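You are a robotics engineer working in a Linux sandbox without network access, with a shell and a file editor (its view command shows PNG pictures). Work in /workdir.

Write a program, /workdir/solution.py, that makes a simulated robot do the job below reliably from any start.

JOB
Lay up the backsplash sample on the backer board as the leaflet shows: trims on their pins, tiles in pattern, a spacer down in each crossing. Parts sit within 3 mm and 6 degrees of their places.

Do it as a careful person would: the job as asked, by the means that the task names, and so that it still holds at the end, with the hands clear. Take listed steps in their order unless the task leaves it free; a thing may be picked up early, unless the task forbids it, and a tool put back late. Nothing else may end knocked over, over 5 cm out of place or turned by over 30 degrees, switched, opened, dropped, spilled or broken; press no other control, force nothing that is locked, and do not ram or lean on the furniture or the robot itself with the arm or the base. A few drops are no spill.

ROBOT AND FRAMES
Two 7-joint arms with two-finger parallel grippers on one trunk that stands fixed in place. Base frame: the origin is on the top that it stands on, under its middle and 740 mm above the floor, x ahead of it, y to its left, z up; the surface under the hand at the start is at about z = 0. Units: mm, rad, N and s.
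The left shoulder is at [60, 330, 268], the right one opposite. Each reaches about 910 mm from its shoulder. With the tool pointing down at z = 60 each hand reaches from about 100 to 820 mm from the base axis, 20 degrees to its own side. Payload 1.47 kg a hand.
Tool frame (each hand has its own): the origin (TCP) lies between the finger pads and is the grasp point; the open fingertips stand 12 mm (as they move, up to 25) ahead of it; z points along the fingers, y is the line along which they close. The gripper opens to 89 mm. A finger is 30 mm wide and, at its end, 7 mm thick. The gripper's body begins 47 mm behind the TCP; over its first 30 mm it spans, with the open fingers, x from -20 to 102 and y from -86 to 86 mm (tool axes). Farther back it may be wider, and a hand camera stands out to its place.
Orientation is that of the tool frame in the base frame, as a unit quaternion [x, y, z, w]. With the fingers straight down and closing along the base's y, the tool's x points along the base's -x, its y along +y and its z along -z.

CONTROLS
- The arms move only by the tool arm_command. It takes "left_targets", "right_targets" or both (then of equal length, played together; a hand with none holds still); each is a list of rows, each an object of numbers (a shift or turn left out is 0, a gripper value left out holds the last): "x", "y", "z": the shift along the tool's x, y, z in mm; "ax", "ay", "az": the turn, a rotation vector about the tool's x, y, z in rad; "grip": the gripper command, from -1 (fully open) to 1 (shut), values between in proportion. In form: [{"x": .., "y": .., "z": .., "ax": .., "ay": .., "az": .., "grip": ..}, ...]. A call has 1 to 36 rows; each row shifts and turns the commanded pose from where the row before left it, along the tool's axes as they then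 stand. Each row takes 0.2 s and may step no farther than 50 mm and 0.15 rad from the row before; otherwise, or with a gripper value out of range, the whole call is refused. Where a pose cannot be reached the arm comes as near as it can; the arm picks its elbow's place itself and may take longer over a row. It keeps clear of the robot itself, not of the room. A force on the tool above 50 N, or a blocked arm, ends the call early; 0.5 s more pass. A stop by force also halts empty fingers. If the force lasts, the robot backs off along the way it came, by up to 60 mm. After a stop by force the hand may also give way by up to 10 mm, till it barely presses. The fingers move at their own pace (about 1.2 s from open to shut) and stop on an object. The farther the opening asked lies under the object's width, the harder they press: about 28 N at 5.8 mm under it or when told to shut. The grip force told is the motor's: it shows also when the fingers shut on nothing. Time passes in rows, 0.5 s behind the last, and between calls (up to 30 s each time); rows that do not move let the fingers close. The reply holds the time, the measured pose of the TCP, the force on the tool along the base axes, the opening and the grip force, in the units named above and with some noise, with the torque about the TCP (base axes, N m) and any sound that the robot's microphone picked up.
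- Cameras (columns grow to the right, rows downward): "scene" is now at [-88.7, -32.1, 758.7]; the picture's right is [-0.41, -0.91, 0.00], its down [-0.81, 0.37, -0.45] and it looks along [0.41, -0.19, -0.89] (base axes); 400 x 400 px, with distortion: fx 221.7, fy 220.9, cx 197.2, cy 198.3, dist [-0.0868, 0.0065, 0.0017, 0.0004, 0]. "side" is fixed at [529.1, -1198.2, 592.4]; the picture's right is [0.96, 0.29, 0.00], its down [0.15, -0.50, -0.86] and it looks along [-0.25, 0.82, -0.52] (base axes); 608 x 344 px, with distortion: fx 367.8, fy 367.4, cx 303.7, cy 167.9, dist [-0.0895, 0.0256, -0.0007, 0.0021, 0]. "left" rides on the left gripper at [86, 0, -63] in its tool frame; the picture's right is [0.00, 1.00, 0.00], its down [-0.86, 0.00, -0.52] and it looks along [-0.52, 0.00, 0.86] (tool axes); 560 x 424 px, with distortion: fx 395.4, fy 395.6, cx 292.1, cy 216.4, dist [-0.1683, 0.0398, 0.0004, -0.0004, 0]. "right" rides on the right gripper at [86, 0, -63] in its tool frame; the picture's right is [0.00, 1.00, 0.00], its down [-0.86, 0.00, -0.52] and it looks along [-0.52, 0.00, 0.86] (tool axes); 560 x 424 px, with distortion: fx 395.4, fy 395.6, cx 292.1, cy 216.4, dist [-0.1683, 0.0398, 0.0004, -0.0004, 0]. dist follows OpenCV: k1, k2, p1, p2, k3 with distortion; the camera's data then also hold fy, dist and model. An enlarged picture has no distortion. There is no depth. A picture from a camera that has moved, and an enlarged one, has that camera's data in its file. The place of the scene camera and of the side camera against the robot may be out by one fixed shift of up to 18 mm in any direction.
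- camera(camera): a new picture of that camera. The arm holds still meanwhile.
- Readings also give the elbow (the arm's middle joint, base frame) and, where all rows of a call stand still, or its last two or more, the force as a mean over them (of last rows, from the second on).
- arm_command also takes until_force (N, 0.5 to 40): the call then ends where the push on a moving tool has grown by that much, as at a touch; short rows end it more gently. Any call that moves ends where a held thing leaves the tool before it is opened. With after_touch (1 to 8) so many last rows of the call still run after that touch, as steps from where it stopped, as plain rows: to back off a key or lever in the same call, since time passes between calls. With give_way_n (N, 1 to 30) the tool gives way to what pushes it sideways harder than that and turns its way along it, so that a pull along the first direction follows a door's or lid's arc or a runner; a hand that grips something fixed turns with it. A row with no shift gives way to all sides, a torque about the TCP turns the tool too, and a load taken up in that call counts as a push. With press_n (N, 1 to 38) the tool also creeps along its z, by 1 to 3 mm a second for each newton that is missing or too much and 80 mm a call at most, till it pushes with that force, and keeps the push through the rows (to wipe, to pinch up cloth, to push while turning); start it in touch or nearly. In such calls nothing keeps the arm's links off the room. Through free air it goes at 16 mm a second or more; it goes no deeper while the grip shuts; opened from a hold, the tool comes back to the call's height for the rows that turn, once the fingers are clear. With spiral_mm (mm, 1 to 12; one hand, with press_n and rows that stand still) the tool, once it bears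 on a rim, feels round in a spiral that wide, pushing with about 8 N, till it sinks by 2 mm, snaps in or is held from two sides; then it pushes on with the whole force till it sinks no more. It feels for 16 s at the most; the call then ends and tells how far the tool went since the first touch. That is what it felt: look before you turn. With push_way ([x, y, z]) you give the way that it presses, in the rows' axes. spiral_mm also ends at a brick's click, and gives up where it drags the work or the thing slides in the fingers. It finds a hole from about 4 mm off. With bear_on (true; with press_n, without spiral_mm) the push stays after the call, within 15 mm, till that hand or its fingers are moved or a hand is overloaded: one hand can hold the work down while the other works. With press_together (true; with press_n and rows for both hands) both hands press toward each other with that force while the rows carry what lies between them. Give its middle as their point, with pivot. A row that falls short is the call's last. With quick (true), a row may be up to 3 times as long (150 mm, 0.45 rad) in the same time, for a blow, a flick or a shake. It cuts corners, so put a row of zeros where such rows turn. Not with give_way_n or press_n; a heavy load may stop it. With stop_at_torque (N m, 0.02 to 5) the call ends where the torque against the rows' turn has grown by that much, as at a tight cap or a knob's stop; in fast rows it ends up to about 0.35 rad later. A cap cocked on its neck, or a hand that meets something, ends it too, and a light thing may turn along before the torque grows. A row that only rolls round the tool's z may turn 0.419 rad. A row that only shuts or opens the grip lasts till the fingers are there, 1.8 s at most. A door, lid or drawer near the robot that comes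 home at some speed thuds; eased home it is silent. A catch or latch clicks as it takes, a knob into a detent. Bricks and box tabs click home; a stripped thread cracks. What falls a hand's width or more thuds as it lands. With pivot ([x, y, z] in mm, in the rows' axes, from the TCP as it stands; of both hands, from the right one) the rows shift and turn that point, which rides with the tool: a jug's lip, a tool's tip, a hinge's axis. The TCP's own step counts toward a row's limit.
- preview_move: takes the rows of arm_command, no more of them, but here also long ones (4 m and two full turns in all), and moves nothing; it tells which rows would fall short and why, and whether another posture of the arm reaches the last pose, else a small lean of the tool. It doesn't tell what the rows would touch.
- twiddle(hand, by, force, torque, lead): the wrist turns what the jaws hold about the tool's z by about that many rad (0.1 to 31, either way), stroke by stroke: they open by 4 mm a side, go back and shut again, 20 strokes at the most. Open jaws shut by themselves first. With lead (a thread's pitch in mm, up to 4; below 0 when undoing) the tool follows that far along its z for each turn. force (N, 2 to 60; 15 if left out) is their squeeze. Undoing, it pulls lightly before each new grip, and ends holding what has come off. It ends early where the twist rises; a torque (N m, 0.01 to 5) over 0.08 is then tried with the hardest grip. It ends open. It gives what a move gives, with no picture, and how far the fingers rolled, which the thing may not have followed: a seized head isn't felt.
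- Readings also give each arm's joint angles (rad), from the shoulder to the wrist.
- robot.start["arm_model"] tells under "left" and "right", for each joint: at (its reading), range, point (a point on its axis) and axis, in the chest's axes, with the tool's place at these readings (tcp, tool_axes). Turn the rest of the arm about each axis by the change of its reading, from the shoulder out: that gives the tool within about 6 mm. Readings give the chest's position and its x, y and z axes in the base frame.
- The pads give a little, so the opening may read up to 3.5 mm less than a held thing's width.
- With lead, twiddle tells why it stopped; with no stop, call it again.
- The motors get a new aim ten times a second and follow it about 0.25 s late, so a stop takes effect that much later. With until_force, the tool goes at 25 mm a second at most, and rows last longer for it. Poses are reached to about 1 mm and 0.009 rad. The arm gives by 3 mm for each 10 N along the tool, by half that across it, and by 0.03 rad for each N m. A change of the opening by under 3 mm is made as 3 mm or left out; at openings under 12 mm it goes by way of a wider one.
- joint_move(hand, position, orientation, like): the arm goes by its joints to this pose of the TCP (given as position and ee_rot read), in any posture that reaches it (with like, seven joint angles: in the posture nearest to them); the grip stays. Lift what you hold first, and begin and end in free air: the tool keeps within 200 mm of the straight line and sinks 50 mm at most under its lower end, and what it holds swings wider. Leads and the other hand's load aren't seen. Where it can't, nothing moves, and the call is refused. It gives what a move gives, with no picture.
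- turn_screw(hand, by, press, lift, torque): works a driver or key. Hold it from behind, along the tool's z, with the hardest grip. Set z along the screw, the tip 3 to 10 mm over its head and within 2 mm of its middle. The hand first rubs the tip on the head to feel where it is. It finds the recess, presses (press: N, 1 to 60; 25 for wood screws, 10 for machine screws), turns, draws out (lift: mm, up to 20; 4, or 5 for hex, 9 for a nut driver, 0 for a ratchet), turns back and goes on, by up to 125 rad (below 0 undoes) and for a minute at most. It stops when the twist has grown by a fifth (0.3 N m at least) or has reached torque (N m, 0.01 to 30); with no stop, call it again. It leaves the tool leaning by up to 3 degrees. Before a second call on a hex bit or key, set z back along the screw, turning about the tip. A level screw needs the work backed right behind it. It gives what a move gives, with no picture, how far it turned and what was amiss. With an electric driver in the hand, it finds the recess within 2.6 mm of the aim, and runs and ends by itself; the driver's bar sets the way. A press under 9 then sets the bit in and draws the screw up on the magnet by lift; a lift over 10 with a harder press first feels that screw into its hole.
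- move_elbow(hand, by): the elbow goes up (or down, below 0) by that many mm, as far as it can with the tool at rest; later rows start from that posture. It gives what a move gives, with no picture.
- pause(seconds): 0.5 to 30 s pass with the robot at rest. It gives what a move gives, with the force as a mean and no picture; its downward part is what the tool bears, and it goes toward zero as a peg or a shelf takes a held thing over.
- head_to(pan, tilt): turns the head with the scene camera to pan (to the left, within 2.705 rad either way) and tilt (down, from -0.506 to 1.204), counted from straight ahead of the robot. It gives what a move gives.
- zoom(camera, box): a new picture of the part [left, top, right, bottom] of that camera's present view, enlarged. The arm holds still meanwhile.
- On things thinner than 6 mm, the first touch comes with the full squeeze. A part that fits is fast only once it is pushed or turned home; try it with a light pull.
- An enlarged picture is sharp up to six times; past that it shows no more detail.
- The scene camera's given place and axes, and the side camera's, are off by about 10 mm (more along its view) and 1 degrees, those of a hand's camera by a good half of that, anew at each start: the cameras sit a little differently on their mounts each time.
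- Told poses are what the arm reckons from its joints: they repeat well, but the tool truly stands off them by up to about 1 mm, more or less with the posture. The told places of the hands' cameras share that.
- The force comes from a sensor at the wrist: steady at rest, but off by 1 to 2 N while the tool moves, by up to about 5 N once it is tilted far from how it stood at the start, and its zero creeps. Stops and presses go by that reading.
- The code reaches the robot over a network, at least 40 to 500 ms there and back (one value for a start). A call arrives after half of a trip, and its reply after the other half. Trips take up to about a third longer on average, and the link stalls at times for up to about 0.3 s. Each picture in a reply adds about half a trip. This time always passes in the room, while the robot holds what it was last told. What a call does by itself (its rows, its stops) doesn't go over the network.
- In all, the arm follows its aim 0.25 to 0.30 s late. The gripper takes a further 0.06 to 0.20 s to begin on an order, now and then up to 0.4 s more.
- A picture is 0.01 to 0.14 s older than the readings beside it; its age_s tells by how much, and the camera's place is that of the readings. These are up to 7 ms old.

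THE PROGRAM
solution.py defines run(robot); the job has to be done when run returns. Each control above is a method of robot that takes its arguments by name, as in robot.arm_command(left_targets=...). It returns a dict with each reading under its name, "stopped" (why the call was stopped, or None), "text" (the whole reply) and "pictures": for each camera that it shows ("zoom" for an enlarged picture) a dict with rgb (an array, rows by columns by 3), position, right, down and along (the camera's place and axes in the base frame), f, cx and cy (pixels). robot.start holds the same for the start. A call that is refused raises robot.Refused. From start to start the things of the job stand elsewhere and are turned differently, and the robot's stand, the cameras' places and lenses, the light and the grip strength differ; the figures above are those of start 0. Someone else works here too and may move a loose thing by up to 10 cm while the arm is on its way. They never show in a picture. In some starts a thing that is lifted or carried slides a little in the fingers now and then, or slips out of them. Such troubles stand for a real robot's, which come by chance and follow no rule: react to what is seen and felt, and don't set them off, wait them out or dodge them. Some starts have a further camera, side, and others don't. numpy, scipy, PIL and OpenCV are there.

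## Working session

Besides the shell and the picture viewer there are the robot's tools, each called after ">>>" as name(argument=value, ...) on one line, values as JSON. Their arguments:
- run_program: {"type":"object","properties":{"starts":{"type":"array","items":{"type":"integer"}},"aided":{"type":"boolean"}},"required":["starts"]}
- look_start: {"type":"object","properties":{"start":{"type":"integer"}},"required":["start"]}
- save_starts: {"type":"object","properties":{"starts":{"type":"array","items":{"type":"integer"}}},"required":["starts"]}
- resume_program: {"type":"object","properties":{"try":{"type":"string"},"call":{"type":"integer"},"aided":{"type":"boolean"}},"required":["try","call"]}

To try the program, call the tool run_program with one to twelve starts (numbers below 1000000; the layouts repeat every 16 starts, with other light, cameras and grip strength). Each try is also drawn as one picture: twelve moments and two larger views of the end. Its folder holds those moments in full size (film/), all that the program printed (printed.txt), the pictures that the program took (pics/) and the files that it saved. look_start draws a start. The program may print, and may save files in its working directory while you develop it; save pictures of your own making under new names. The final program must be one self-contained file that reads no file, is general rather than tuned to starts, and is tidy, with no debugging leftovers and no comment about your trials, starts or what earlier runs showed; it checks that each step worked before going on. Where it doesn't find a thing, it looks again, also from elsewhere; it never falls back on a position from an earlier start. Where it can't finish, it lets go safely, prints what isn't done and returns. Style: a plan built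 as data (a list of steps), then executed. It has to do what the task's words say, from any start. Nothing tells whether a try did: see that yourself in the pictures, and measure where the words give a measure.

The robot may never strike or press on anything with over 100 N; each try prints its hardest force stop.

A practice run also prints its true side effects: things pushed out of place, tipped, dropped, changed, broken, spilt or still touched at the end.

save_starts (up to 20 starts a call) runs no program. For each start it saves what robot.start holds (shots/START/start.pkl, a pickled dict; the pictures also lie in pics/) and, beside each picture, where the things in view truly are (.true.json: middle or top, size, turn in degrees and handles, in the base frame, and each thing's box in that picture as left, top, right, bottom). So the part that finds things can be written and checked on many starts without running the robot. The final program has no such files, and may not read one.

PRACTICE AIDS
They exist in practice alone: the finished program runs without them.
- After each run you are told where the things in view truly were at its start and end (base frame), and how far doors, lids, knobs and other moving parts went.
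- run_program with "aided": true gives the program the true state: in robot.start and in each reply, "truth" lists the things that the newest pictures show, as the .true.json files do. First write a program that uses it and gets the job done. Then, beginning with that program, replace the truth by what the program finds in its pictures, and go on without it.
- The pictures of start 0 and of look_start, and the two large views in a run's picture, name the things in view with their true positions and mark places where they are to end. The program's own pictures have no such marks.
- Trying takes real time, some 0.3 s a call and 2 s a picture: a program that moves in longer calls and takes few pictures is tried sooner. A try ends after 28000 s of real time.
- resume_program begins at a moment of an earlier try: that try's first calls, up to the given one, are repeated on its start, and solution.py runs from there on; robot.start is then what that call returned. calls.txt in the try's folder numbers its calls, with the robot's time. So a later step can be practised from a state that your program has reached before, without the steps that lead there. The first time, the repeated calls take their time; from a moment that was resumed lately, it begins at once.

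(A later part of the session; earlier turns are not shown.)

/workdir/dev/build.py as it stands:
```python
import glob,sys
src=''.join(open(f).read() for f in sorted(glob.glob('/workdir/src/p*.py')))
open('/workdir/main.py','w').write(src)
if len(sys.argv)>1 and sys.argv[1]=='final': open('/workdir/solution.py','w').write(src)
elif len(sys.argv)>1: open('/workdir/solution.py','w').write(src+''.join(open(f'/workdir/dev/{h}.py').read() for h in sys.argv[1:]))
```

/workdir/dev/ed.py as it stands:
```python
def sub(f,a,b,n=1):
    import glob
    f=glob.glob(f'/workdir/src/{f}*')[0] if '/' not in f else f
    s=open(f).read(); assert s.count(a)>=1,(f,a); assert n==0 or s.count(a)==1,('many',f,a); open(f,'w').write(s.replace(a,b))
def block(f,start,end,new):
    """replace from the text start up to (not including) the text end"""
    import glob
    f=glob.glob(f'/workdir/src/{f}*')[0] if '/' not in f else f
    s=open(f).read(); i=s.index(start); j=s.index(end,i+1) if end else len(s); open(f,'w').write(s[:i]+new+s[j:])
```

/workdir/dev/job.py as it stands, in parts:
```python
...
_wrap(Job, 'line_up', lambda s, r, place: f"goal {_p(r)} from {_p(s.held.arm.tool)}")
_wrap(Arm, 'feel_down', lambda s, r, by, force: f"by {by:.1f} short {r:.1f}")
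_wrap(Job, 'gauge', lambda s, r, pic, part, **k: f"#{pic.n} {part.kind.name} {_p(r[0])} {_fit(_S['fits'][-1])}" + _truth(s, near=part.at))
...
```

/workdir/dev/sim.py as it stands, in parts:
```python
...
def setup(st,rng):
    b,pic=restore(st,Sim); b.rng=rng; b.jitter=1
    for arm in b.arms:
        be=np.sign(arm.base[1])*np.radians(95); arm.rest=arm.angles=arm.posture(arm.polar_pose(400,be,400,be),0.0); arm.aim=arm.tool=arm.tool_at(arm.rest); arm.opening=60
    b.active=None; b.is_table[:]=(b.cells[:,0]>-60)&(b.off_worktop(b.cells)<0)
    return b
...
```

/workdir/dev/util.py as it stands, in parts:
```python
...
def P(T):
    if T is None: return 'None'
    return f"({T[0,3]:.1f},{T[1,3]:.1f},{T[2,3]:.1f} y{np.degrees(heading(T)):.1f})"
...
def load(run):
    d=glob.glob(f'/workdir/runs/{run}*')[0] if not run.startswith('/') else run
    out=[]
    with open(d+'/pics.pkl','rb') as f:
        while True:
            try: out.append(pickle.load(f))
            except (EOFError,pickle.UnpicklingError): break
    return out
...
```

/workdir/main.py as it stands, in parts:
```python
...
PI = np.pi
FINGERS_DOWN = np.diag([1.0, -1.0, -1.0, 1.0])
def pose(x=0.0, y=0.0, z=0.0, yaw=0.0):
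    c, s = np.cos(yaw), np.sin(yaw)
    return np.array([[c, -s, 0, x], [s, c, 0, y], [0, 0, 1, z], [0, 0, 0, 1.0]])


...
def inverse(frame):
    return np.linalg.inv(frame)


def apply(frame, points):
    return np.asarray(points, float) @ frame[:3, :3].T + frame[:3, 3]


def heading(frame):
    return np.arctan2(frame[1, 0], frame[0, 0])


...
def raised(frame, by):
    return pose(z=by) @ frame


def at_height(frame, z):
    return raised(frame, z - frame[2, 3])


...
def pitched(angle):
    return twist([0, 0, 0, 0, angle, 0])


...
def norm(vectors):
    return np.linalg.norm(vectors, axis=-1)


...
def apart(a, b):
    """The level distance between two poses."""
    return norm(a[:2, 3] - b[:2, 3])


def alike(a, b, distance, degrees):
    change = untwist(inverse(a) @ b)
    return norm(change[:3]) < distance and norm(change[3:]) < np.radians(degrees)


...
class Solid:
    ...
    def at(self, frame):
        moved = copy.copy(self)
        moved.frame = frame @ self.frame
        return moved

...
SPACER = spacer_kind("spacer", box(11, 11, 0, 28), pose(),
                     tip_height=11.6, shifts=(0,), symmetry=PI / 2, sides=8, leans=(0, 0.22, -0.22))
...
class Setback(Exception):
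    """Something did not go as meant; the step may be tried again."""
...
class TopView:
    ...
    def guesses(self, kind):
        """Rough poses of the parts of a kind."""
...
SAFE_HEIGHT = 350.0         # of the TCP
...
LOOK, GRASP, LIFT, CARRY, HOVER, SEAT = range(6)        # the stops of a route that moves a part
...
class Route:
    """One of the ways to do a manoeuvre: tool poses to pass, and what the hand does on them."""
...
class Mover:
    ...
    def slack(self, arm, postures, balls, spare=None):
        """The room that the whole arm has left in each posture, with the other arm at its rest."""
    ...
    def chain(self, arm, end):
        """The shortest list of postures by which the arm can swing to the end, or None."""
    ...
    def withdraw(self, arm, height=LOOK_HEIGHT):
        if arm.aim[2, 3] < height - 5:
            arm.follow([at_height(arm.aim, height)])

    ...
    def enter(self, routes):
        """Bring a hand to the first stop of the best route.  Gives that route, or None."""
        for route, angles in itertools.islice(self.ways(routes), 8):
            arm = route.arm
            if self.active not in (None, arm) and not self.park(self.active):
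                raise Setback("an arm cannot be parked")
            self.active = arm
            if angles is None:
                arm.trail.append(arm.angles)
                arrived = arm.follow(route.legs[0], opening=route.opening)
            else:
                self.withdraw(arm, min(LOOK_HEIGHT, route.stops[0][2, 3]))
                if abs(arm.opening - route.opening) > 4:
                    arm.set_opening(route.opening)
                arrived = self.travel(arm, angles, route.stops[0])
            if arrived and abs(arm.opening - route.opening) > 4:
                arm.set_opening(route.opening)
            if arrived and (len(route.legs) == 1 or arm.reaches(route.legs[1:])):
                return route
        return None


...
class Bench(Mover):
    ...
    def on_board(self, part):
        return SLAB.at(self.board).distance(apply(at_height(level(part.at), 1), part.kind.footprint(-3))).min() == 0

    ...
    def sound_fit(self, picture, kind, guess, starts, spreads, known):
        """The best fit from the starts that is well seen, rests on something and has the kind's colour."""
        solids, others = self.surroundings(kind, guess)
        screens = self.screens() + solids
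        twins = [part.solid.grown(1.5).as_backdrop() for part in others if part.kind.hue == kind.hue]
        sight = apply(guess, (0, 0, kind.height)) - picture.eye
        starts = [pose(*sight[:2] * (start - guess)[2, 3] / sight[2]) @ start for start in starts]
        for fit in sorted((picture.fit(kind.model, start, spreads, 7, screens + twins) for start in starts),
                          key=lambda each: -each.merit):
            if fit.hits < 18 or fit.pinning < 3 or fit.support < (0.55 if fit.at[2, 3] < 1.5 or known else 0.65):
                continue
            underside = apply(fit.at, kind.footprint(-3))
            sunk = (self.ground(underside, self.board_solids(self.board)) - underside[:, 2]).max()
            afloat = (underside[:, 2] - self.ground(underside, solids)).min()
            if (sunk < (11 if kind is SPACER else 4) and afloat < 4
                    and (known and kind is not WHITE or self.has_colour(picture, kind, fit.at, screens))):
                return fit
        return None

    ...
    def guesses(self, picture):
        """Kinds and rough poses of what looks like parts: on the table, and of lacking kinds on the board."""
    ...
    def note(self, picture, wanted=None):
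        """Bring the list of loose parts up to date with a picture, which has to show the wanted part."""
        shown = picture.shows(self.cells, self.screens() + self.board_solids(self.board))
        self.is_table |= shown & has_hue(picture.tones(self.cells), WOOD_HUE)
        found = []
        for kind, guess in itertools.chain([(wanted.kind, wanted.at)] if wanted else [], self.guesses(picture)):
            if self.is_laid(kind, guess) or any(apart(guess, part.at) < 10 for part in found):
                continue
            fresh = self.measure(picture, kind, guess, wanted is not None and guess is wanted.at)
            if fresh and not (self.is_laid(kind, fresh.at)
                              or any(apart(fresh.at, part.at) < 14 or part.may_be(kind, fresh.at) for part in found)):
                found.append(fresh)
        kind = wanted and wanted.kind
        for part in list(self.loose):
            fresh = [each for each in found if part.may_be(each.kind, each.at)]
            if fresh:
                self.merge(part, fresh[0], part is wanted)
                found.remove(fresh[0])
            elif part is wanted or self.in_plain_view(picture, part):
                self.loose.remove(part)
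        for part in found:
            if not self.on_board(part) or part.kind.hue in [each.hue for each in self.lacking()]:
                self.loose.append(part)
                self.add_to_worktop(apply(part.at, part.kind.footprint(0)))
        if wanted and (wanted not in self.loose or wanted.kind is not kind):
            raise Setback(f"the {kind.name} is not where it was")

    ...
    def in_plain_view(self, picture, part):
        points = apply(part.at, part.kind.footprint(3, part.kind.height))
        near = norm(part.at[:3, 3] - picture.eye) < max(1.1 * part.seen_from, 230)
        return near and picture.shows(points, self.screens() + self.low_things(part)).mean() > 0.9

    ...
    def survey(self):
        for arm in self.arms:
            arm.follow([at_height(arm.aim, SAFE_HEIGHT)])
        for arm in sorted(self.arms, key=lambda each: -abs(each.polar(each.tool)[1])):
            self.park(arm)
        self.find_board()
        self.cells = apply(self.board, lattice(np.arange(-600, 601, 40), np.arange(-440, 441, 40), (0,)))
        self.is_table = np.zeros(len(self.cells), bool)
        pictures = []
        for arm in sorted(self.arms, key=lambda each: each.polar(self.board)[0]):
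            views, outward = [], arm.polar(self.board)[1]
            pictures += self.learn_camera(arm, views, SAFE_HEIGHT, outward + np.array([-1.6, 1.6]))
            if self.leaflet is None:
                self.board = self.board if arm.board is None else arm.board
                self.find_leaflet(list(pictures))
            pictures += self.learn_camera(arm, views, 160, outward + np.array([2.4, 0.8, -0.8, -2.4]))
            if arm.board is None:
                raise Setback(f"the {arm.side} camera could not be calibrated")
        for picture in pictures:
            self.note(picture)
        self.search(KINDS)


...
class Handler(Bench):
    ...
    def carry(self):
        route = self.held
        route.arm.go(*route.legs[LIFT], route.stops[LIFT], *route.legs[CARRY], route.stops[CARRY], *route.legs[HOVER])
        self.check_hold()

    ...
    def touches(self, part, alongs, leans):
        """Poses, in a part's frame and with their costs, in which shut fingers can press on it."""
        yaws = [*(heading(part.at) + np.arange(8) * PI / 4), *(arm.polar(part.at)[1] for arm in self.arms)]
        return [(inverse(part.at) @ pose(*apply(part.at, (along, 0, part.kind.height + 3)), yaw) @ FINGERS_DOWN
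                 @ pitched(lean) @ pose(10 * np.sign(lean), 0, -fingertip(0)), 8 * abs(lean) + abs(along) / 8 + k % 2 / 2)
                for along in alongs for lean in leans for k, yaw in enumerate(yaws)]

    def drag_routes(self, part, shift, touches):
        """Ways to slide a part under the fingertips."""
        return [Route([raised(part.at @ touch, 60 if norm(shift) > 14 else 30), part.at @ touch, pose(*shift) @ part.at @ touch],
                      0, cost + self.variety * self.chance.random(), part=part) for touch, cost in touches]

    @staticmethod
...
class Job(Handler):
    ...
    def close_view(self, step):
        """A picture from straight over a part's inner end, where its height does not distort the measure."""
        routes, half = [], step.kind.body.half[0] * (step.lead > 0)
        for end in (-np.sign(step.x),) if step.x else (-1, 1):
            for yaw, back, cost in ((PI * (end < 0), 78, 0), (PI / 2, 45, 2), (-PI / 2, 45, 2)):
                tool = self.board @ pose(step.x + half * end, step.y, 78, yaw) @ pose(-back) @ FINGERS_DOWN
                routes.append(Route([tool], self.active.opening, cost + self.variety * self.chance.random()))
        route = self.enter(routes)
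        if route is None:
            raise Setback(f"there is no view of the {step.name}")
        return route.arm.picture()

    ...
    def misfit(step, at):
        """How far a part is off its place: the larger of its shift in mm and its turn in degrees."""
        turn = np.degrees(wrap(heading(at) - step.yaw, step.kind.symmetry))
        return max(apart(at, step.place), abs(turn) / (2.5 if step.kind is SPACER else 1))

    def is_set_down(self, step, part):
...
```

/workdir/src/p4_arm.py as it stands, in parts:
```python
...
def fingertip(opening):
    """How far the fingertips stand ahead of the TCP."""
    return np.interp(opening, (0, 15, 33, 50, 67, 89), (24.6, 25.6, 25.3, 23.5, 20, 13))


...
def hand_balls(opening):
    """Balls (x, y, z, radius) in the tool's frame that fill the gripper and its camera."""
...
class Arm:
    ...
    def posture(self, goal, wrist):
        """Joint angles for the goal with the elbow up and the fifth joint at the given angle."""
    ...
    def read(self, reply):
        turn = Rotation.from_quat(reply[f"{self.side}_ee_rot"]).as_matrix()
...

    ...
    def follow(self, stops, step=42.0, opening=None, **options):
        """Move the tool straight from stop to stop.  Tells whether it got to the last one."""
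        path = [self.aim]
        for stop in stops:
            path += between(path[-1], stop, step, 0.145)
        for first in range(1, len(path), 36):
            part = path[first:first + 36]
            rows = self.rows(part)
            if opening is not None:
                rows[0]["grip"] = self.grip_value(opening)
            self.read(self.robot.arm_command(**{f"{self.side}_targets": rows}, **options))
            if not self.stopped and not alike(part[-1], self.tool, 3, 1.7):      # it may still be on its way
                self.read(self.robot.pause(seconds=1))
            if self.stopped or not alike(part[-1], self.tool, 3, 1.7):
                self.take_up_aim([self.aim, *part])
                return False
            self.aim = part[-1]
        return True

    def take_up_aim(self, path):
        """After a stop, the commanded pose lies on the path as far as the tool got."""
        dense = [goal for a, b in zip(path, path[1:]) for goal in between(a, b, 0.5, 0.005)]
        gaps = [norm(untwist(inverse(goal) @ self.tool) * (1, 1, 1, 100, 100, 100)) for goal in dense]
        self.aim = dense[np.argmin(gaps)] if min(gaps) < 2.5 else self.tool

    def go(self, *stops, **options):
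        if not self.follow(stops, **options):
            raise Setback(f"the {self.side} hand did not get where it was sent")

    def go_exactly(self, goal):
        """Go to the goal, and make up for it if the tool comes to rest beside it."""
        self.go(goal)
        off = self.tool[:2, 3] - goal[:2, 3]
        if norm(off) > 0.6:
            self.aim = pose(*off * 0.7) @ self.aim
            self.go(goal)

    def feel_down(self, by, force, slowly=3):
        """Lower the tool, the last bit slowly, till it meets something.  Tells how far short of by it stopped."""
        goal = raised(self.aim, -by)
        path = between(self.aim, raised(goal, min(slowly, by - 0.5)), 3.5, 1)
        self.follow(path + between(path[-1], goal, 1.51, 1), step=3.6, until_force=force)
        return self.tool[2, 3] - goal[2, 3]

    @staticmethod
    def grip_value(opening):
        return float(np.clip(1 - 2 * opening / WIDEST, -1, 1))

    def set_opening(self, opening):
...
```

View /workdir/runs/017_start213/film.png

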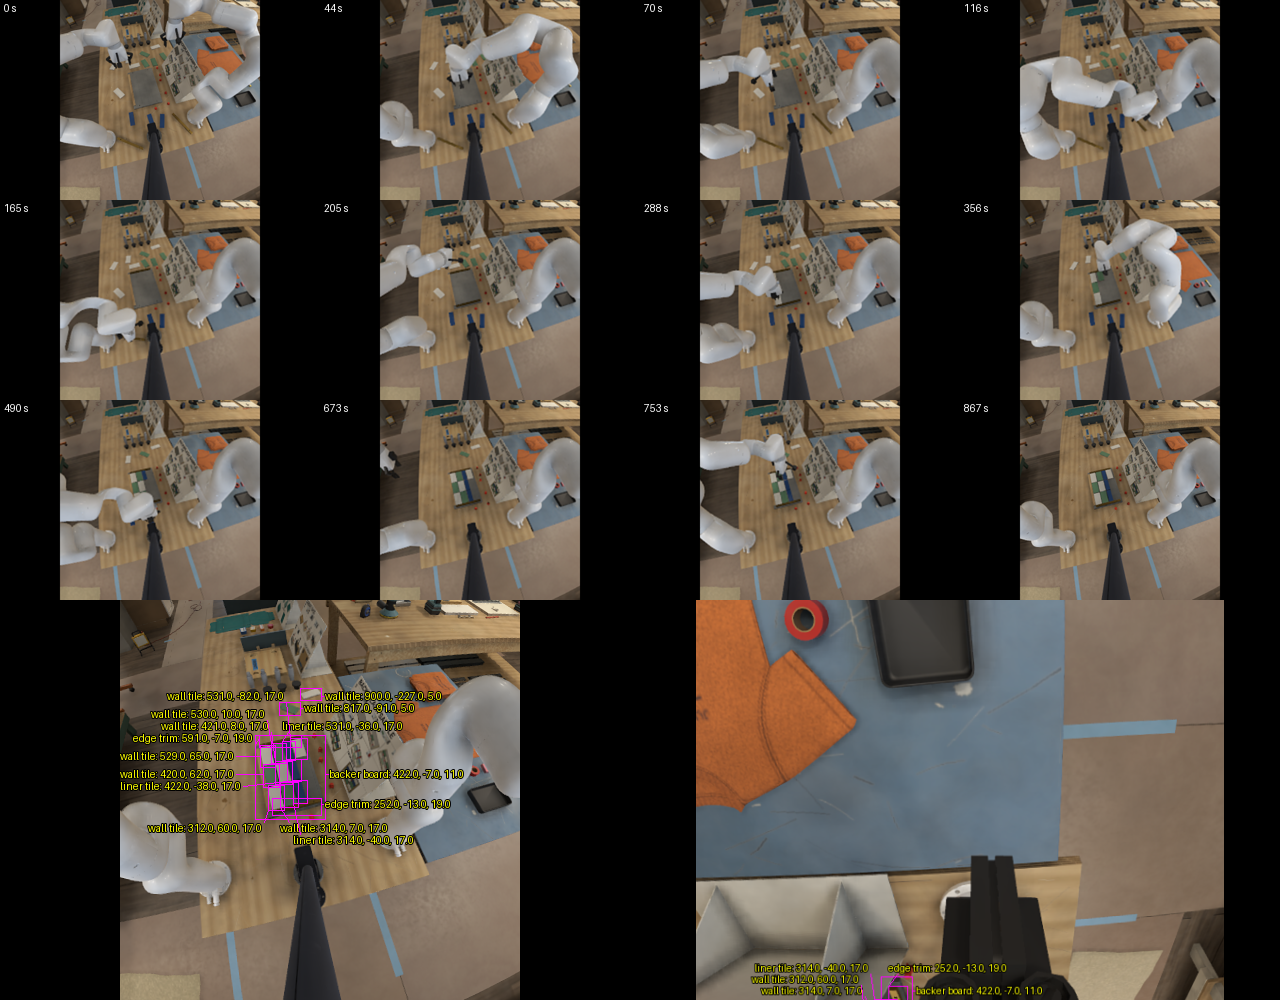

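```bash
cd /workdir && export OMP_NUM_THREADS=1 && cat > /tmp/t2.py <<'EOF'
import sys; sys.path.insert(0,'/workdir/dev')
from sim import *
S={s['n']:s for s in load('017_start213')}
b=setup(S[116],np.random.default_rng(0)); arm=b.arms[1]
part=[p for p in b.loose if p.at[0,3]>850][0]
print(P(b.leaflet),[ (p.kind.name,P(p.at)) for p in b.loose if not p.kind.is_spacer])
for lean in (0.35,0.5,0.6,0.75):
  for al in (0,37):
    for yaw in (-50,-35,-20,-5,7,20):
        T=pose(*apply(part.at,(al,0,12)),np.radians(yaw))@FINGERS_DOWN@pitched(lean)@pose(10,0,-fingertip(0))
        out=[]
        for G in (raised(T,60),T,pose(-30,30)@T,pose(-70,70)@T,pose(-70,0)@T):
            q=arm.posture(G,0.0)
            out.append(None if q is None else [int(x[0]) for x in b.slack(arm,q[None],hand_balls(0),part)])
        if out[1]: print(lean,al,yaw,out)
EOF
python3 /tmp/t2.py
```

```text
(408.1,-221.1,-0.0 y-179.8) [('green tile', '(816.5,-89.1,0.0 y44.8)'), ('white tile', '(900.0,-227.2,0.0 y100.3)'), ('white tile', '(530.4,-81.5,12.0 y-179.2)')]
0.6 0 -5 [[11, 71], [-20, 11], [36, 11], [53, 11], [1, 11]]
0.6 0 7 [[3, 71], [-32, 11], [15, 11], [33, 11], [-21, 11]]
0.6 0 20 [[-18, 71], [-57, 11], [-8, 11], [12, 11], [-35, 11]]
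0.6 37 -5 [[22, 71], [-5, 11], [40, 11], [57, 2], [30, 11]]
0.6 37 7 [[14, 71], [-17, 11], [33, 11], [49, 2], [5, 11]]
0.6 37 20 [[-8, 71], [-43, 11], [10, 11], [38, 2], [-15, 11]]
0.75 0 -20 [[42, 71], [34, 11], [52, 11], [66, 11], [29, 11]]
0.75 0 -5 [[34, 71], [6, 11], [18, 11], [43, 11], [-14, 11]]
0.75 0 7 [[3, 71], [-21, 11], [-8, 11], [11, 11], [-43, 11]]
0.75 0 20 [[-21, 71], [-31, 11], [-31, 11], [-13, 11], [-50, 11]]
0.75 37 -20 [[46, 71], [38, 11], [55, 11], [68, 2], [61, 11]]
0.75 37 -5 [[43, 71], [34, 11], [45, 11], [65, 2], [15, 11]]
0.75 37 7 [[29, 71], [2, 11], [14, 11], [40, 2], [-15, 11]]
0.75 37 20 [[1, 71], [-22, 11], [-6, 11], [13, 2], [-38, 11]]
```

```bash
cd /workdir && cat runs/*/log.txt | grep -a -o "STOP .*" | sed 's/[0-9.]\+/N/g' | sort | uniq -c | sort -rn | head -30; cat runs/*/log.txt | grep -a "SETBACK" | sed 's/.*SETBACK//' | sort | uniq -c | sort -rn; ls runs | tr '\n' ' '
```

```text
    473 STOP stopped in row N (right hand): the force on the tool changed by as much as was asked; the commanded pose now lies on the row's line, as far along as the tool got 
    128 STOP stopped in row N (left hand): the force on the tool changed by as much as was asked; the commanded pose now lies on the row's line, as far along as the tool got 
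     20 STOP stopped in row N (right hand): the held thing left the tool; the commanded pose is now the measured one 
      5 STOP stopped in row N (left hand): the held thing left the tool; the commanded pose is now the measured one 
      3 STOP stopped in row N (right hand): the force on the tool passed its limit at N N (the readings are from after the stop); the commanded pose is now the measured one 
      1 STOP stopped in row N (left hand): the force on the tool passed its limit at N N (the readings are from after the stop); the commanded pose is now the measured one 
      1 STOP stopped in row N (left hand): the arm was blocked (hand on something outside); the commanded pose is now the measured one 
     40  no white tile can be brought to its place
     37  the right hand did not get where it was sent
     35  no spacer can be brought to its place
     28  a finger met something on its way down
     24  the trim is not where it was
     15  the left hand did not get where it was sent
     14  the white tile does not lie where it was put
     13  the white tile came to lie askew
     11  no blue liner can be brought to its place
      9  no green tile can be brought to its place
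      8  the blue liner is not where it was
      7  the white tile does not go down
      6  the white tile is not where it was
      6  the blue liner came to lie askew
      4  the white tile is off its place
      4  the trim does not lie where it was put
      4  the green tile does not lie where it was put
      4  the green tile came to lie askew
      4  the blue liner does not lie where it was put
      4  a white tile lies otherwise than it seemed
      2  the green tile is not where it was
      2  the fallen spacer is not where it was
      2  the blue liner is not seen between the fingers
      1  there is no way to push the blue liner home
      1  the white tile slipped out
      1  the white tile is not seen between the fingers
      1  the spacer has slid too far in the fingers
      1  the spacer has moved
      1  the spacer does not go down
      1  the right spacer over row 2 is off its place
      1  the left spacer over row 1 is off its place
      1  the green tile is off its place
      1  the blue liner does not line up
      1  no steady way to a part was found
      1  a blue liner lies otherwise than it seemed
002_start0 003_start0 004_start0 005_start13 006_start0 007_start1 007_start2 007_start3 007_start6 008_start100 008_start101 008_start103 008_start104 008_start106 008_start107 009_start0 009_start100 009_start103 010_start0 010_start100 010_start103 011_start103 012_start200 012_start201 012_start202 012_start203 012_start204 012_start205 012_start206 012_start207 013_start0 014_start0 015_start0 016_start208 016_start210 016_start211 016_start214 017_start209 017_start210 017_start212 017_start213 017_start214 017_start215 018_start10 019_start10 
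```

```bash
cd /workdir && grep -a -n "=====\|SETBACK" runs/017_start209/log.txt | tail -40 | cut -c1-170; cat dev/L
```

```text
193:[ 152.6 c88] lay ===== left trim: (-169.8,3.8,12.0 y89.9) misfit 0.95 [cpu 0.96]
223:[ 174.1 c106] lay ===== right trim: (169.6,3.7,12.0 y90.0) misfit 0.70 [cpu 0.75]
273:[ 205.9 c136] lay ===== left white tile of row 1: (-109.0,-69.6,12.0 y0.3) misfit 0.89 [cpu 0.58]
334:[ 262.4 c175] lay ===== right white tile of row 1: (108.6,-69.6,12.0 y0.2) misfit 0.45 [cpu 1.07]
387:[ 294.7 c206] lay ===== middle green tile of row 1: (0.3,-69.7,12.0 y0.4) misfit 0.39 [cpu 0.61]
440:[ 328.6 c237] lay ===== left green tile of row 2: (-108.7,-16.4,12.0 y0.8) misfit 0.82 [cpu 0.70]
498:[ 368.8 c271] lay ===== right green tile of row 2: (108.4,-16.7,12.0 y-0.6) misfit 1.00 [cpu 0.87]
547:[ 400.9 c300] lay ===== middle white tile of row 2: (0.0,-14.9,12.0 y0.1) misfit 0.85 [cpu 0.62]
617:[ 451.9 c343] lay ===== left blue liner of row 3: (-108.1,30.0,12.0 y0.2) misfit 0.56 [cpu 1.16]
672:[ 490.1 c376] lay ===== right blue liner of row 3: (108.3,30.7,12.0 y0.0) misfit 0.20 [cpu 0.66]
725:[ 523.3 c407] lay ===== middle blue liner of row 3: (0.2,29.9,12.0 y0.8) misfit 0.81 [cpu 0.80]
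818:[ 579.8 c465] lay ===== left white tile of row 4: (-109.6,77.1,12.0 y0.3) misfit 1.49 [cpu 0.78]
932:[ 682.0 c524] lay ===== right white tile of row 4: (108.4,76.2,12.0 y0.3) misfit 0.56 [cpu 8.33]
1026:[ 746.7 c583] lay ===== middle green tile of row 4: (0.7,77.8,12.0 y-0.4) misfit 1.35 [cpu 1.05]
1080:[ 787.7 c613] lay ===== left spacer over row 1: (-55.9,-41.3,12.0 y0.3) misfit 2.37 [cpu 1.25]
1108:[ 812.7 c632] SETBACK the left hand did not get where it was sent
1143:[ 840.7 c651] SETBACK the left hand did not get where it was sent
1191:[ 887.2 c679] SETBACK the left hand did not get where it was sent
1269:[ 954.0 c722] lay ===== right spacer over row 1: (55.6,-42.0,12.0 y-0.8) misfit 1.80 [cpu 1.09]
1303:[ 977.2 c742] lay ===== left spacer over row 2: (-53.3,10.7,12.0 y1.4) misfit 1.03 [cpu 0.80]
1337:[1007.5 c764] lay ===== right spacer over row 2: (54.2,10.8,12.0 y0.7) misfit 0.63 [cpu 0.78]
1367:[1030.2 c782] lay ===== left spacer over row 3: (-53.3,50.2,12.0 y2.4) misfit 0.94 [cpu 0.60]
1371:[1030.2 c782] SETBACK no spacer can be brought to its place
1431:[1074.2 c813] SETBACK the fallen spacer is not where it was
1466:[1098.2 c831] SETBACK the fallen spacer is not where it was
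1612:[1240.6 c912] SETBACK no spacer can be brought to its place
1725:[1361.1 c975] SETBACK no spacer can be brought to its place
1823:[1447.9 c1024] SETBACK no spacer can be brought to its place
1945:[1562.7 c1089] SETBACK no spacer can be brought to its place
2082:[1697.6 c1166] SETBACK no spacer can be brought to its place
2297:[1936.4 c1286] SETBACK no spacer can be brought to its place
2392:[2027.6 c1335] SETBACK no spacer can be brought to its place
#!/bin/bash
# usage: L run [from-time] [to-time] ; hides plain calls unless V=1
f=$(ls -d /workdir/runs/$1*|head -1)/log.txt
awk -v a=${2:-0} -v b=${3:-99999} '{t=substr($0,2,6)+0; if($0~/^\[/) on=(t>=a&&t<=b); if(on) print}' $f | { if [ -z "$V" ]; then grep -v '^\[[^]]*\]    \. ' ; else cat; fi; } | sed -e 's/ \[cpu 0\.[0-9]*\]//' -e 's/ q \[[^]]*\]//' -e 's/  */ /g' | cut -c1-${W:-170}
```

```bash
cd /workdir && V=1 W=200 dev/L 017_start209 745 845
```

```text
[ 745.8 c581] . arm_c l 1 (389.1,-189.2,76.7 y-90.0) w 0.0 F [-0.4, 0.5, -1.3] 
[ 746.7 c582] . arm_c l 1 (388.8,-163.1,77.9 y-89.6) w 0.0 F [-0.6, 0.9, -1.4] 
[ 746.7 c582] enter 6 routes -> left cost 0.0 (388.9,-163.4,78.0 y-89.9)
[ 746.7 c583] picture #133 left
[ 746.7 c583] fit_board #133 hits 164/216 pin77 d [-0.33 -0.17 -1.38 0.04 0.43 -0.24]
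[ 746.7 c583] gauge #133 green tile (0.7,77.8,12.0 y-0.4) 78/88 pin18
[ 746.7 c583] finish ----- middle green tile of row 4
[ 746.7 c583] lay ===== middle green tile of row 4: (0.7,77.8,12.0 y-0.4) misfit 1.35 [cpu 1.05]
[ 747.7 c584] . arm_c l 1 (388.5,-163.2,99.4 y-89.5) w 0.0 F [-0.7, 0.7, -1.6] 
[ 749.8 c585] . arm_c l 1 (389.3,-163.2,100.5 y-89.5) w 88.8 F [-0.6, 1.1, -1.2] 
[ 752.4 c586] . joint l 0 (337.5,-187.0,170.1 y0.0) w 88.8 F [-0.4, 1.1, -1.4] dq 0.01 
[ 752.4 c586] enter 250 routes -> left cost -12.0 (337.5,-187.5,170.0 y0.0)
[ 752.4 c587] picture #134 left
[ 752.4 c587] fit_board #134 hits 579/759 pin254 d [ 0.15 -0.93 -0.46 -0.38 -0.06 -0.12]
[ 752.4 c587] note #134 green:0 white:0 blue :0 trim:0 space:6
[ 757.5 c588] . joint l 0 (194.6,-129.4,300.4 y179.7) w 88.8 F [-0.4, 0.8, -1.7] dq 0.19 
[ 759.0 c589] . joint l 0 (222.6,-226.2,169.8 y-180.0) w 88.8 F [-0.6, 0.7, -1.6] dq 0.05 
[ 759.0 c589] enter 243 routes -> left cost -10.3 (222.5,-225.8,170.0 y180.0)
[ 759.0 c590] picture #135 left
[ 759.0 c590] fit_board #135 hits 630/762 pin178 d [-1.88 0.7 -1.85 0.16 0.67 0.07]
[ 759.0 c590] note #135 green:0 white:0 blue :0 trim:0 space:6
[ 761.4 c591] . arm_c l 4 (299.4,-138.7,169.9 y-149.9) w 88.8 F [-0.4, 0.6, -1.4] 
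[ 761.4 c591] enter 250 routes -> left cost -12.0 (299.1,-139.1,170.0 y-150.0)
[ 761.4 c592] picture #136 left
[ 761.4 c592] fit_board #136 hits 479/640 pin205 d [-2.07 0.1 -0.6 0.26 0.5 0.06]
[ 761.4 c592] note #136 green:0 white:0 blue :0 trim:0 space:6
[ 761.4 c592] doubtful_steps DOUBT [] [cpu 2.44]
[ 764.4 c593] . arm_c l 1 (299.2,-139.1,169.8 y-150.0) w 25.9 F [-0.6, 0.9, -1.3] 
[ 768.7 c594] . joint l 0 (468.4,-103.9,99.8 y44.9) w 25.9 F [-0.5, 0.7, -1.5] dq 0.01 
[ 768.7 c595] enter 1152 routes -> left cost 0.7 (468.3,-103.4,100.0 y44.9) (468.3,-103.4,37.1 y44.9) (468.3,-103.4,82.1 y44.9) (269.7,-135.6,82.1 y45.1) (269.7,-135.6,64.1 y45.1) (269.7,-135.6,49.1 y
[ 768.7 c596] picture #137 left
[ 768.7 c596] note wanted (468.8,-103.3,0.0 y1.4) #137 green:0 white:0 blue :0 trim:0 space:6
[ 770.2 c597] . arm_c l 1 (469.4,-103.5,100.1 y46.7) w 25.9 F [-0.4, 1.0, -1.4] 
[ 770.2 c598] enter 192 routes -> left cost 0.7 (468.8,-103.3,100.0 y46.4) (468.8,-103.3,37.1 y46.4) (468.8,-103.3,82.1 y46.4) (269.7,-135.6,82.1 y45.1) (269.7,-135.6,64.1 y45.1) (269.7,-135.6,49.1 y4
[ 771.3 c599] . arm_c l 1 (468.8,-103.2,65.3 y46.7) w 25.9 F [-0.6, 0.8, -1.7] 
[ 771.3 c600] picture #138 left
[ 771.3 c600] note wanted (468.6,-103.4,0.0 y0.1) #138 green:0 white:0 blue :0 trim:0 space:6
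[ 772.6 c601] . arm_c l 1 (468.8,-103.2,65.2 y45.3) w 25.9 F [-0.7, 0.8, -1.4] 
[ 775.2 c602] . arm_c l 10 (468.6,-103.3,37.3 y45.3) w 25.9 F [-0.5, 0.9, -1.4] {'until_force': 5} 
[ 775.2 c602] feel_down by 28.0 short 0.2
[ 777.1 c603] . arm_c l 1 (468.7,-103.4,37.6 y45.3) w 13.9 F [-0.3, 0.9, -1.3] 
[ 777.1 c603] pick_up spacer (468.6,-103.4,0.0 y0.1) hold (0.0,-0.0,37.6 y45.0) w 13.9
[ 780.5 c604] . arm_c l 14 (269.7,-136.1,64.6 y45.3) w 13.9 F [-0.6, 0.7, -1.4] 
[ 780.5 c605] picture #139 left
[ 780.5 c605] in_hand #139 hold (-1.5,1.2,37.6 y44.4) 52/55 pin42
[ 780.5 c605] fit_board #139 hits 171/212 pin47 d [ 2.35 -0. -3.28 0.75 0.26 0.37]
[ 781.5 c606] . arm_c l 1 (271.0,-133.7,68.0 y44.3) w 13.9 F [-0.4, 1.1, -1.6] 
[ 781.5 c607] picture #140 left
[ 781.5 c607] in_hand #140 hold (-1.6,1.2,37.6 y43.8) 52/56 pin41
[ 781.5 c607] fit_board #140 hits 157/228 pin45 d [ 2.29 0.2 -3.12 0.86 0.17 0.45]
[ 781.5 c607] line_up goal (270.5,-133.7,52.7 y43.5) from (271.0,-133.7,68.0 y44.3)
[ 782.6 c608] . arm_c l 1 (271.1,-133.4,64.6 y43.6) w 13.9 F [-0.3, 0.8, -1.4] 
[ 783.5 c609] . arm_c l 1 (271.0,-133.8,65.2 y43.6) w 13.9 F [-0.3, 0.8, -1.4] 
[ 785.3 c610] . arm_c l 6 (270.1,-134.1,50.1 y43.6) w 13.9 F [-0.3, 0.9, -1.4] {'until_force': 7} 
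[ 785.3 c610] feel_down by 15.0 short 0.4
[ 786.9 c611] . arm_c l 1 (270.0,-134.0,50.0 y43.6) w 18.0 F [-0.7, 0.9, -1.2] 
[ 787.7 c612] . arm_c l 1 (270.1,-133.9,73.8 y43.6) w 18.0 F [-0.4, 1.1, -1.3] 
[ 787.7 c613] picture #141 left
[ 787.7 c613] fit_board #141 hits 151/242 pin51 d [ 1.44 0.91 -2.92 1.04 -0.19 0.42]
[ 787.7 c613] gauge #141 spacer (-55.9,-41.3,12.0 y0.3) 38/40 pin34
[ 787.7 c613] finish ----- left spacer over row 1
[ 787.7 c613] lay ===== left spacer over row 1: (-55.9,-41.3,12.0 y0.3) misfit 2.37 [cpu 1.25]
[ 788.9 c614] . arm_c l 1 (270.1,-133.6,100.1 y43.6) w 18.0 F [-0.6, 0.7, -1.3] 
[ 790.2 c615] . arm_c l 1 (270.2,-133.9,100.3 y43.6) w 25.9 F [-0.3, 0.8, -1.4] 
[ 792.1 c616] . joint l 0 (473.3,-61.2,99.9 y16.3) w 25.9 F [-0.6, 0.8, -1.3] dq 0.01 
[ 792.1 c617] enter 960 routes -> left cost 1.0 (473.1,-61.2,100.0 y16.3) (473.1,-61.2,37.1 y16.3) (473.1,-61.2,82.1 y16.3) (269.7,-243.8,82.1 y0.1) (269.7,-243.8,64.1 y0.1) (269.7,-243.8,49.1 y0.1)
[ 792.1 c618] picture #142 left
[ 792.1 c618] note wanted (473.4,-61.3,0.0 y16.5) #142 green:0 white:0 blue :0 trim:0 space:5
[ 793.6 c619] . arm_c l 1 (473.0,-61.3,99.9 y16.3) w 25.9 F [-0.7, 0.7, -1.5] 
[ 793.6 c620] enter 192 routes -> left cost 1.0 (473.4,-61.3,100.0 y16.5) (473.4,-61.3,37.1 y16.5) (473.4,-61.3,82.1 y16.5) (269.7,-243.8,82.1 y0.1) (269.7,-243.8,64.1 y0.1) (269.7,-243.8,49.1 y0.1)
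[ 794.6 c621] . arm_c l 1 (473.7,-60.8,64.5 y16.3) w 25.9 F [-0.5, 0.8, -1.6] 
[ 794.6 c622] picture #143 left
[ 794.6 c622] note wanted (473.4,-61.4,0.0 y16.2) #143 green:0 white:0 blue :0 trim:0 space:5
[ 797.8 c623] . arm_c l 10 (473.4,-61.1,37.3 y16.3) w 25.9 F [-0.7, 0.6, -1.3] {'until_force': 5} 
[ 797.8 c623] feel_down by 28.0 short 0.2
[ 799.8 c624] . arm_c l 1 (473.4,-61.0,37.2 y16.3) w 13.9 F [-0.5, 0.8, -1.3] 
[ 799.8 c624] pick_up spacer (473.4,-61.4,0.0 y16.2) hold (0.0,-0.0,37.2 y-0.0) w 13.9
[ 803.6 c625] . arm_c l 16 (269.7,-244.0,64.9 y0.3) w 13.9 F [-0.5, 0.6, -1.1] 
[ 803.6 c626] picture #144 left
[ 803.6 c626] in_hand #144 hold (-1.2,-0.1,37.2 y1.8) 35/43 pin25
[ 803.6 c626] fit_board #144 hits 203/232 pin51 d [ 0.68 -0.29 -0.23 -0.2 0.14 -0.35]
[ 803.6 c626] line_up goal (270.4,-244.9,49.4 y2.3) from (269.7,-244.0,64.9 y0.3)
[ 804.7 c627] . arm_c l 1 (270.0,-244.8,61.6 y2.4) w 13.9 F [-0.6, 0.5, -1.4] 
[ 806.5 c628] . arm_c l 6 (270.4,-245.3,49.7 y2.3) w 13.9 F [-1.0, 3.0, 4.2] {'until_force': 7} 
[ 808.1 c629] . pause r 0 (26.2,-728.9,399.5 y-95.1) w 13.9 F [0.1, 0.4, -0.1] 
[ 808.1 c629] feel_down by 15.0 short 3.3
[ 810.1 c630] . arm_c l 1 (270.4,-245.3,49.7 y2.3) w 18.0 F [-0.5, 0.7, -1.1] 
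[ 810.9 c631] . arm_c l 1 (270.0,-244.9,69.9 y2.3) w 18.0 F [-0.6, 0.7, -1.3] 
[ 812.7 c632] . pause r 0 (26.2,-728.9,399.5 y-95.1) w 13.9 F [0.0, 0.3, -0.1] 
[ 812.7 c632] SETBACK the left hand did not get where it was sent
[ 813.5 c633] . arm_c l 1 (270.3,-244.8,99.6 y2.3) w 18.0 F [-0.6, 0.8, -1.5] 
[ 815.0 c634] . arm_c l 4 (337.0,-186.8,169.9 y-0.1) w 88.8 F [-0.4, 0.8, -1.3] 
[ 815.0 c634] enter 250 routes -> left cost -12.0 (337.5,-187.5,170.0 y0.0)
[ 815.0 c635] picture #145 left
[ 815.0 c635] fit_board #145 hits 496/711 pin204 d [-0.02 -0.6 -0.68 -0.18 0.01 -0.2 ]
[ 815.0 c635] note #145 green:0 white:0 blue :0 trim:0 space:4
[ 820.1 c636] . joint l 0 (194.5,-129.5,300.3 y-179.7) w 88.8 F [-0.5, 0.6, -1.2] dq 0.18 
[ 821.5 c637] . joint l 0 (222.7,-225.8,170.0 y-179.9) w 88.8 F [-0.3, 0.8, -1.2] dq 0.05 
[ 821.5 c637] enter 243 routes -> left cost -10.3 (222.5,-225.8,170.0 y180.0)
[ 821.5 c638] picture #146 left
[ 821.5 c638] fit_board #146 hits 579/732 pin154 d [-2.17 0.7 -2.78 0.18 0.69 0.08]
[ 821.5 c638] measure ODD #146 spacer (266.0,-244.9,21.0 y5.5)
[ 821.5 c638] note #146 green:0 white:0 blue :0 trim:0 space:5
[ 824.7 c639] . arm_c l 4 (335.1,-225.9,170.0 y150.0) w 88.8 F [-0.2, 0.9, -1.4] 
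[ 824.7 c639] enter 249 routes -> left cost -12.0 (334.7,-225.8,170.0 y150.0)
[ 824.7 c640] picture #147 left
[ 824.7 c640] fit_board #147 hits 396/575 pin170 d [-0.84 0.04 -0.56 -0.14 0.15 0.26]
[ 824.7 c640] note #147 green:0 white:0 blue :0 trim:0 space:4
[ 824.7 c640] doubtful_steps DOUBT [] [cpu 3.37]
[ 827.6 c641] . arm_c l 5 (459.7,-218.9,100.2 y173.1) w 25.6 F [-0.4, 0.7, -1.1] 
[ 827.6 c642] enter 768 routes -> left cost 0.7 (458.9,-219.2,100.0 y173.0) (458.9,-219.2,37.1 y173.0) (458.9,-219.2,82.1 y173.0) (269.7,-243.8,82.1 y-179.9) (269.7,-243.8,64.1 y-179.9) (269.7,-243.8,
[ 827.6 c643] picture #148 left
[ 827.6 c643] note wanted (458.2,-219.1,0.0 y-7.1) #148 green:0 white:0 blue :0 trim:0 space:4
[ 829.0 c644] . arm_c l 1 (459.2,-218.6,99.7 y173.0) w 25.6 F [-0.6, 0.9, -1.5] 
[ 829.0 c645] enter 192 routes -> left cost 0.7 (458.2,-219.1,100.0 y172.9) (458.2,-219.1,37.1 y172.9) (458.2,-219.1,82.1 y172.9) (269.7,-243.8,82.1 y-179.9) (269.7,-243.8,64.1 y-179.9) (269.7,-243.8,
[ 830.7 c646] . arm_c l 1 (458.4,-219.9,66.2 y173.0) w 25.6 F [-0.2, 1.0, -1.2] 
[ 830.7 c647] picture #149 left
[ 830.7 c647] note wanted (458.7,-219.2,0.0 y-5.9) #149 green:0 white:0 blue :0 trim:0 space:4
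[ 832.7 c648] . arm_c l 1 (458.6,-218.7,64.5 y174.0) w 25.6 F [-0.1, 0.8, -1.2] 
[ 835.4 c649] . arm_c l 10 (459.0,-218.9,37.2 y174.0) w 25.6 F [-0.4, 0.7, -1.2] {'until_force': 5} 
[ 835.4 c649] feel_down by 28.0 short 0.1
[ 837.4 c650] . arm_c l 1 (459.0,-218.8,37.0 y174.0) w 13.9 F [-0.3, 0.9, -1.1] 
[ 837.4 c650] pick_up spacer (458.7,-219.2,0.0 y-5.9) hold (0.0,0.0,37.0 y180.0) w 13.9
[ 840.7 c651] . arm_c l 13 (270.2,-244.0,77.3 y179.9) w 13.7 F [0.0, 0.9, -0.6] STOP stopped in row 13 (left hand): the force on the tool passed its limit at 50 N (the readings are from after the stop
[ 840.7 c651] SETBACK the left hand did not get where it was sent
[ 843.4 c652] . arm_c l 10 (459.2,-220.3,83.2 y172.5) w 13.7 F [-0.1, 1.0, -1.2] 
```

```bash
cd /workdir && for f in runs/*/log.txt; do awk -v f=$f '/ pick_up /{p=$0} /held thing left/{match(p,/pick_up [a-z ]*/); print f, substr($0,1,16), substr(p,RSTART,RLENGTH), substr(p,1,9)}' $f; done; for d in runs/01[267]*; do echo $d $(grep -ac "pick_up spacer" $d/log.txt) $(grep -ac "pick_up .*tile" $d/log.txt) $(grep -ac "pick_up .*liner" $d/log.txt)  $(grep -ac "held thing" $d/log.txt); done
```

```text
runs/010_start103/log.txt [ 466.9 c314]    pick_up green tile  [ 461.3 c
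runs/010_start103/log.txt [ 618.8 c426]    pick_up green tile  [ 616.2 c
runs/010_start103/log.txt [ 727.4 c501]    pick_up white tile  [ 724.3 c
runs/012_start200/log.txt [ 357.4 c223]    pick_up green tile  [ 348.8 c
runs/012_start201/log.txt [ 310.0 c208]    pick_up green tile  [ 286.7 c
runs/012_start201/log.txt [ 522.9 c379]    pick_up blue liner  [ 519.3 c
runs/012_start201/log.txt [ 771.9 c575]    pick_up white tile  [ 768.5 c
runs/012_start204/log.txt [ 374.5 c255]    pick_up green tile  [ 373.1 c
runs/012_start204/log.txt [ 620.9 c451]    pick_up white tile  [ 619.5 c
runs/012_start205/log.txt [ 173.8 c106]    pick_up white tile  [ 172.3 c
runs/012_start205/log.txt [ 398.6 c282]    pick_up green tile  [ 396.1 c
runs/012_start205/log.txt [ 429.9 c303]    pick_up green tile  [ 427.6 c
runs/012_start205/log.txt [ 642.2 c484]    pick_up blue liner  [ 638.2 c
runs/012_start205/log.txt [ 760.2 c580]    pick_up white tile  [ 753.0 c
runs/012_start207/log.txt [ 199.9 c136]    pick_up white tile  [ 193.9 c
runs/012_start207/log.txt [ 543.9 c415]    pick_up blue liner  [ 541.8 c
runs/012_start207/log.txt [ 605.9 c474]    pick_up blue liner  [ 603.2 c
runs/017_start210/log.txt [ 590.5 c432]    pick_up white tile  [ 587.1 c
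runs/017_start213/log.txt [ 247.8 c172]    pick_up white tile  [ 246.4 c
runs/017_start215/log.txt [ 299.6 c207]    pick_up green tile  [ 298.4 c
runs/017_start215/log.txt [ 320.8 c225]    pick_up green tile  [ 319.6 c
runs/017_start215/log.txt [ 414.4 c306]    pick_up white tile  [ 408.8 c
runs/017_start215/log.txt [ 689.0 c566]    pick_up green tile  [ 686.6 c
runs/017_start215/log.txt [ 714.5 c588]    pick_up green tile  [ 711.9 c
runs/017_start215/log.txt [ 742.4 c610]    pick_up green tile  [ 741.0 c
runs/012_start200 6 10 3 1
runs/012_start201 7 13 5 3
runs/012_start202 6 10 4 0
runs/012_start203 9 10 3 0
runs/012_start204 5 12 3 2
runs/012_start205 0 10 4 5
runs/012_start206 7 9 3 0
runs/012_start207 0 7 6 3
runs/016_start208 0 0 0 0
runs/016_start210 0 0 0 0
runs/016_start211 0 0 0 0
runs/016_start214 0 0 0 0
runs/017_start209 8 10 3 0
runs/017_start210 11 11 3 1
runs/017_start212 0 12 0 0
runs/017_start213 0 8 3 1
runs/017_start214 6 10 3 0
runs/017_start215 7 15 3 6
```

```bash
cd /workdir && export OMP_NUM_THREADS=1 && cat > /tmp/e.py <<'EOF'
import sys; sys.path.insert(0,'/workdir/dev')
from ed import *
block('p4',"            if not self.stopped and not alike(part[-1], self.tool, 3, 1.7):","    def take_up_aim",
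'''            if self.stopped:
                self.take_up_aim([self.aim, *part])
                return False
            self.aim = part[-1]
        return True

''')
block('p4',"    def go(self, *stops","    def go_exactly",
'''    def go(self, *stops, **options):
        """Move the tool through free air, and see that it arrives."""
        goal = stops[-1]
        for way in (stops, [goal]):
            if self.follow(way, **options) and not alike(goal, self.tool, 3, 1.7):      # it may still be on its way
                self.read(self.robot.pause(seconds=1))
            if self.stopped:
                break
            if alike(goal, self.tool, 3, 1.7):
                return
            self.aim = self.tool
            if not alike(goal, self.tool, 15, 6):
                break
        raise Setback(f"the {self.side} hand did not get where it was sent")

    def gets_along(self, stops, **options):
        try:
            self.go(*stops, **options)
        except Setback:
            return False
        return True

''')
sub('p4','''"""Move the tool straight from stop to stop.  Tells whether it got to the last one."""''','''"""Move the tool straight from stop to stop.  Tells whether nothing stopped it."""''')
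sub('p5',"arrived = arm.follow(route.legs[0], opening=route.opening)","arrived = arm.gets_along(route.legs[0], opening=route.opening)")
sub('p5',"            arm.follow([at_height(arm.aim, height)])","            arm.gets_along([at_height(arm.aim, height)])")
sub('p6',"            arm.follow([at_height(arm.aim, SAFE_HEIGHT)])","            self.withdraw(arm, SAFE_HEIGHT)")
sub('p6',"key=lambda each: -each.merit):","key=lambda each: abs((each.at - guess)[2, 3]) - each.merit):")
sub('p6','''        for kind, guess in itertools.chain([(wanted.kind, wanted.at)] if wanted else [], self.guesses(picture)):
''','''        expected = [wanted] if wanted else []
        expected += [part for part in self.loose if self.on_board(part) and self.in_plain_view(picture, part)]
        for kind, guess in itertools.chain([(part.kind, part.at) for part in expected], self.guesses(picture)):
''')
sub('p7','''        route.arm.go(*route.legs[LIFT], route.stops[LIFT], *route.legs[CARRY], route.stops[CARRY], *route.legs[HOVER])
''','''        route.arm.go(*route.legs[LIFT], *route.legs[CARRY])
        route.arm.go(*route.legs[HOVER], until_force=10)
''')
block('p7',"        yaws = [*(heading(part.at) + np.arange(8)","    def drag_routes",
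'''        touches = []
        for along, lean, k in itertools.product(alongs, leans, range(24)):
            tip = pose(*apply(part.at, (along, 0, part.kind.height + 3)), heading(part.at) + k * PI / 12)
            tool = tip @ FINGERS_DOWN @ pitched(lean) @ pose(10 * np.sign(lean), 0, -fingertip(0))
            touches.append((inverse(part.at) @ tool, 8 * abs(lean) + abs(along) / 8 + (k % 6 > 0) / 2))
        return touches

''')
sub('p7','''        return [Route([raised(part.at @ touch, 60 if norm(shift) > 14 else 30), part.at @ touch, pose(*shift) @ part.at @ touch],
                      0, cost + self.variety * self.chance.random(), part=part) for touch, cost in touches]
''','''        changes = (pose(z=60 if norm(shift) > 14 else 30), pose(), pose(*shift))
        return [Route([change @ part.at @ touch for change in changes], 0,
                      cost + self.variety * self.chance.random(), part=part) for touch, cost in touches]
''')
sub('p8',"((PI * (end < 0), 78, 0),","((PI * (end < 0), 68, 0),")
sub('p8','''        return max(apart(at, step.place), abs(turn) / (2.5 if step.kind is SPACER else 1))
''','''        if step.kind is SPACER:         # the tiles hold it more closely than it can be measured
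            return max(apart(at, step.place) / 1.6, abs(turn) / 2.5)
        return max(apart(at, step.place), abs(turn))
''')
sub('/workdir/dev/job.py',"lambda s, r, by, force:","lambda s, r, by, force, **k:")
EOF
python3 /tmp/e.py && python3 dev/build.py && python3 /tmp/t1.py | tail -4; grep -n "follow(" src/*.py
```

```text
(892.6,-200.3,36.8 y85.3) 0.75 None
no white tile can be brought to its place
[] 1.6469871997833252
['drag r lean 20 to (724.1,-127.1,0.0 y45.0)', 'pick r (725.1,-126.9,24.1 y44.9)'] 1.4095382690429688
src/p4_arm.py:167:    def follow(self, stops, step=42.0, opening=None, **options):
src/p4_arm.py:194:            if self.follow(way, **options) and not alike(goal, self.tool, 3, 1.7):      # it may still be on its way
src/p4_arm.py:224:        self.follow(path + between(path[-1], goal, 1.51, 1), step=3.6, until_force=force)
src/p7_handler.py:135:        arm.follow([at_height(arm.aim, way[0][2, 3]), *way[reached::-1]])
src/p7_handler.py:191:        arm.follow([shift @ arm.aim], step=5, press_n=4, push_way=(-arm.aim[2, :3]).tolist())
src/p7_handler.py:194:        arm.follow([at_height(arm.aim, above[2, 3])])
src/p8_job.py:106:        arm.follow([route.stops[2]], step=3, until_force=6)
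src/p8_job.py:113:            arm.follow([pose(*self.board[:2, 1] * -0.9 * left) @ arm.aim], step=2, until_force=6)
```

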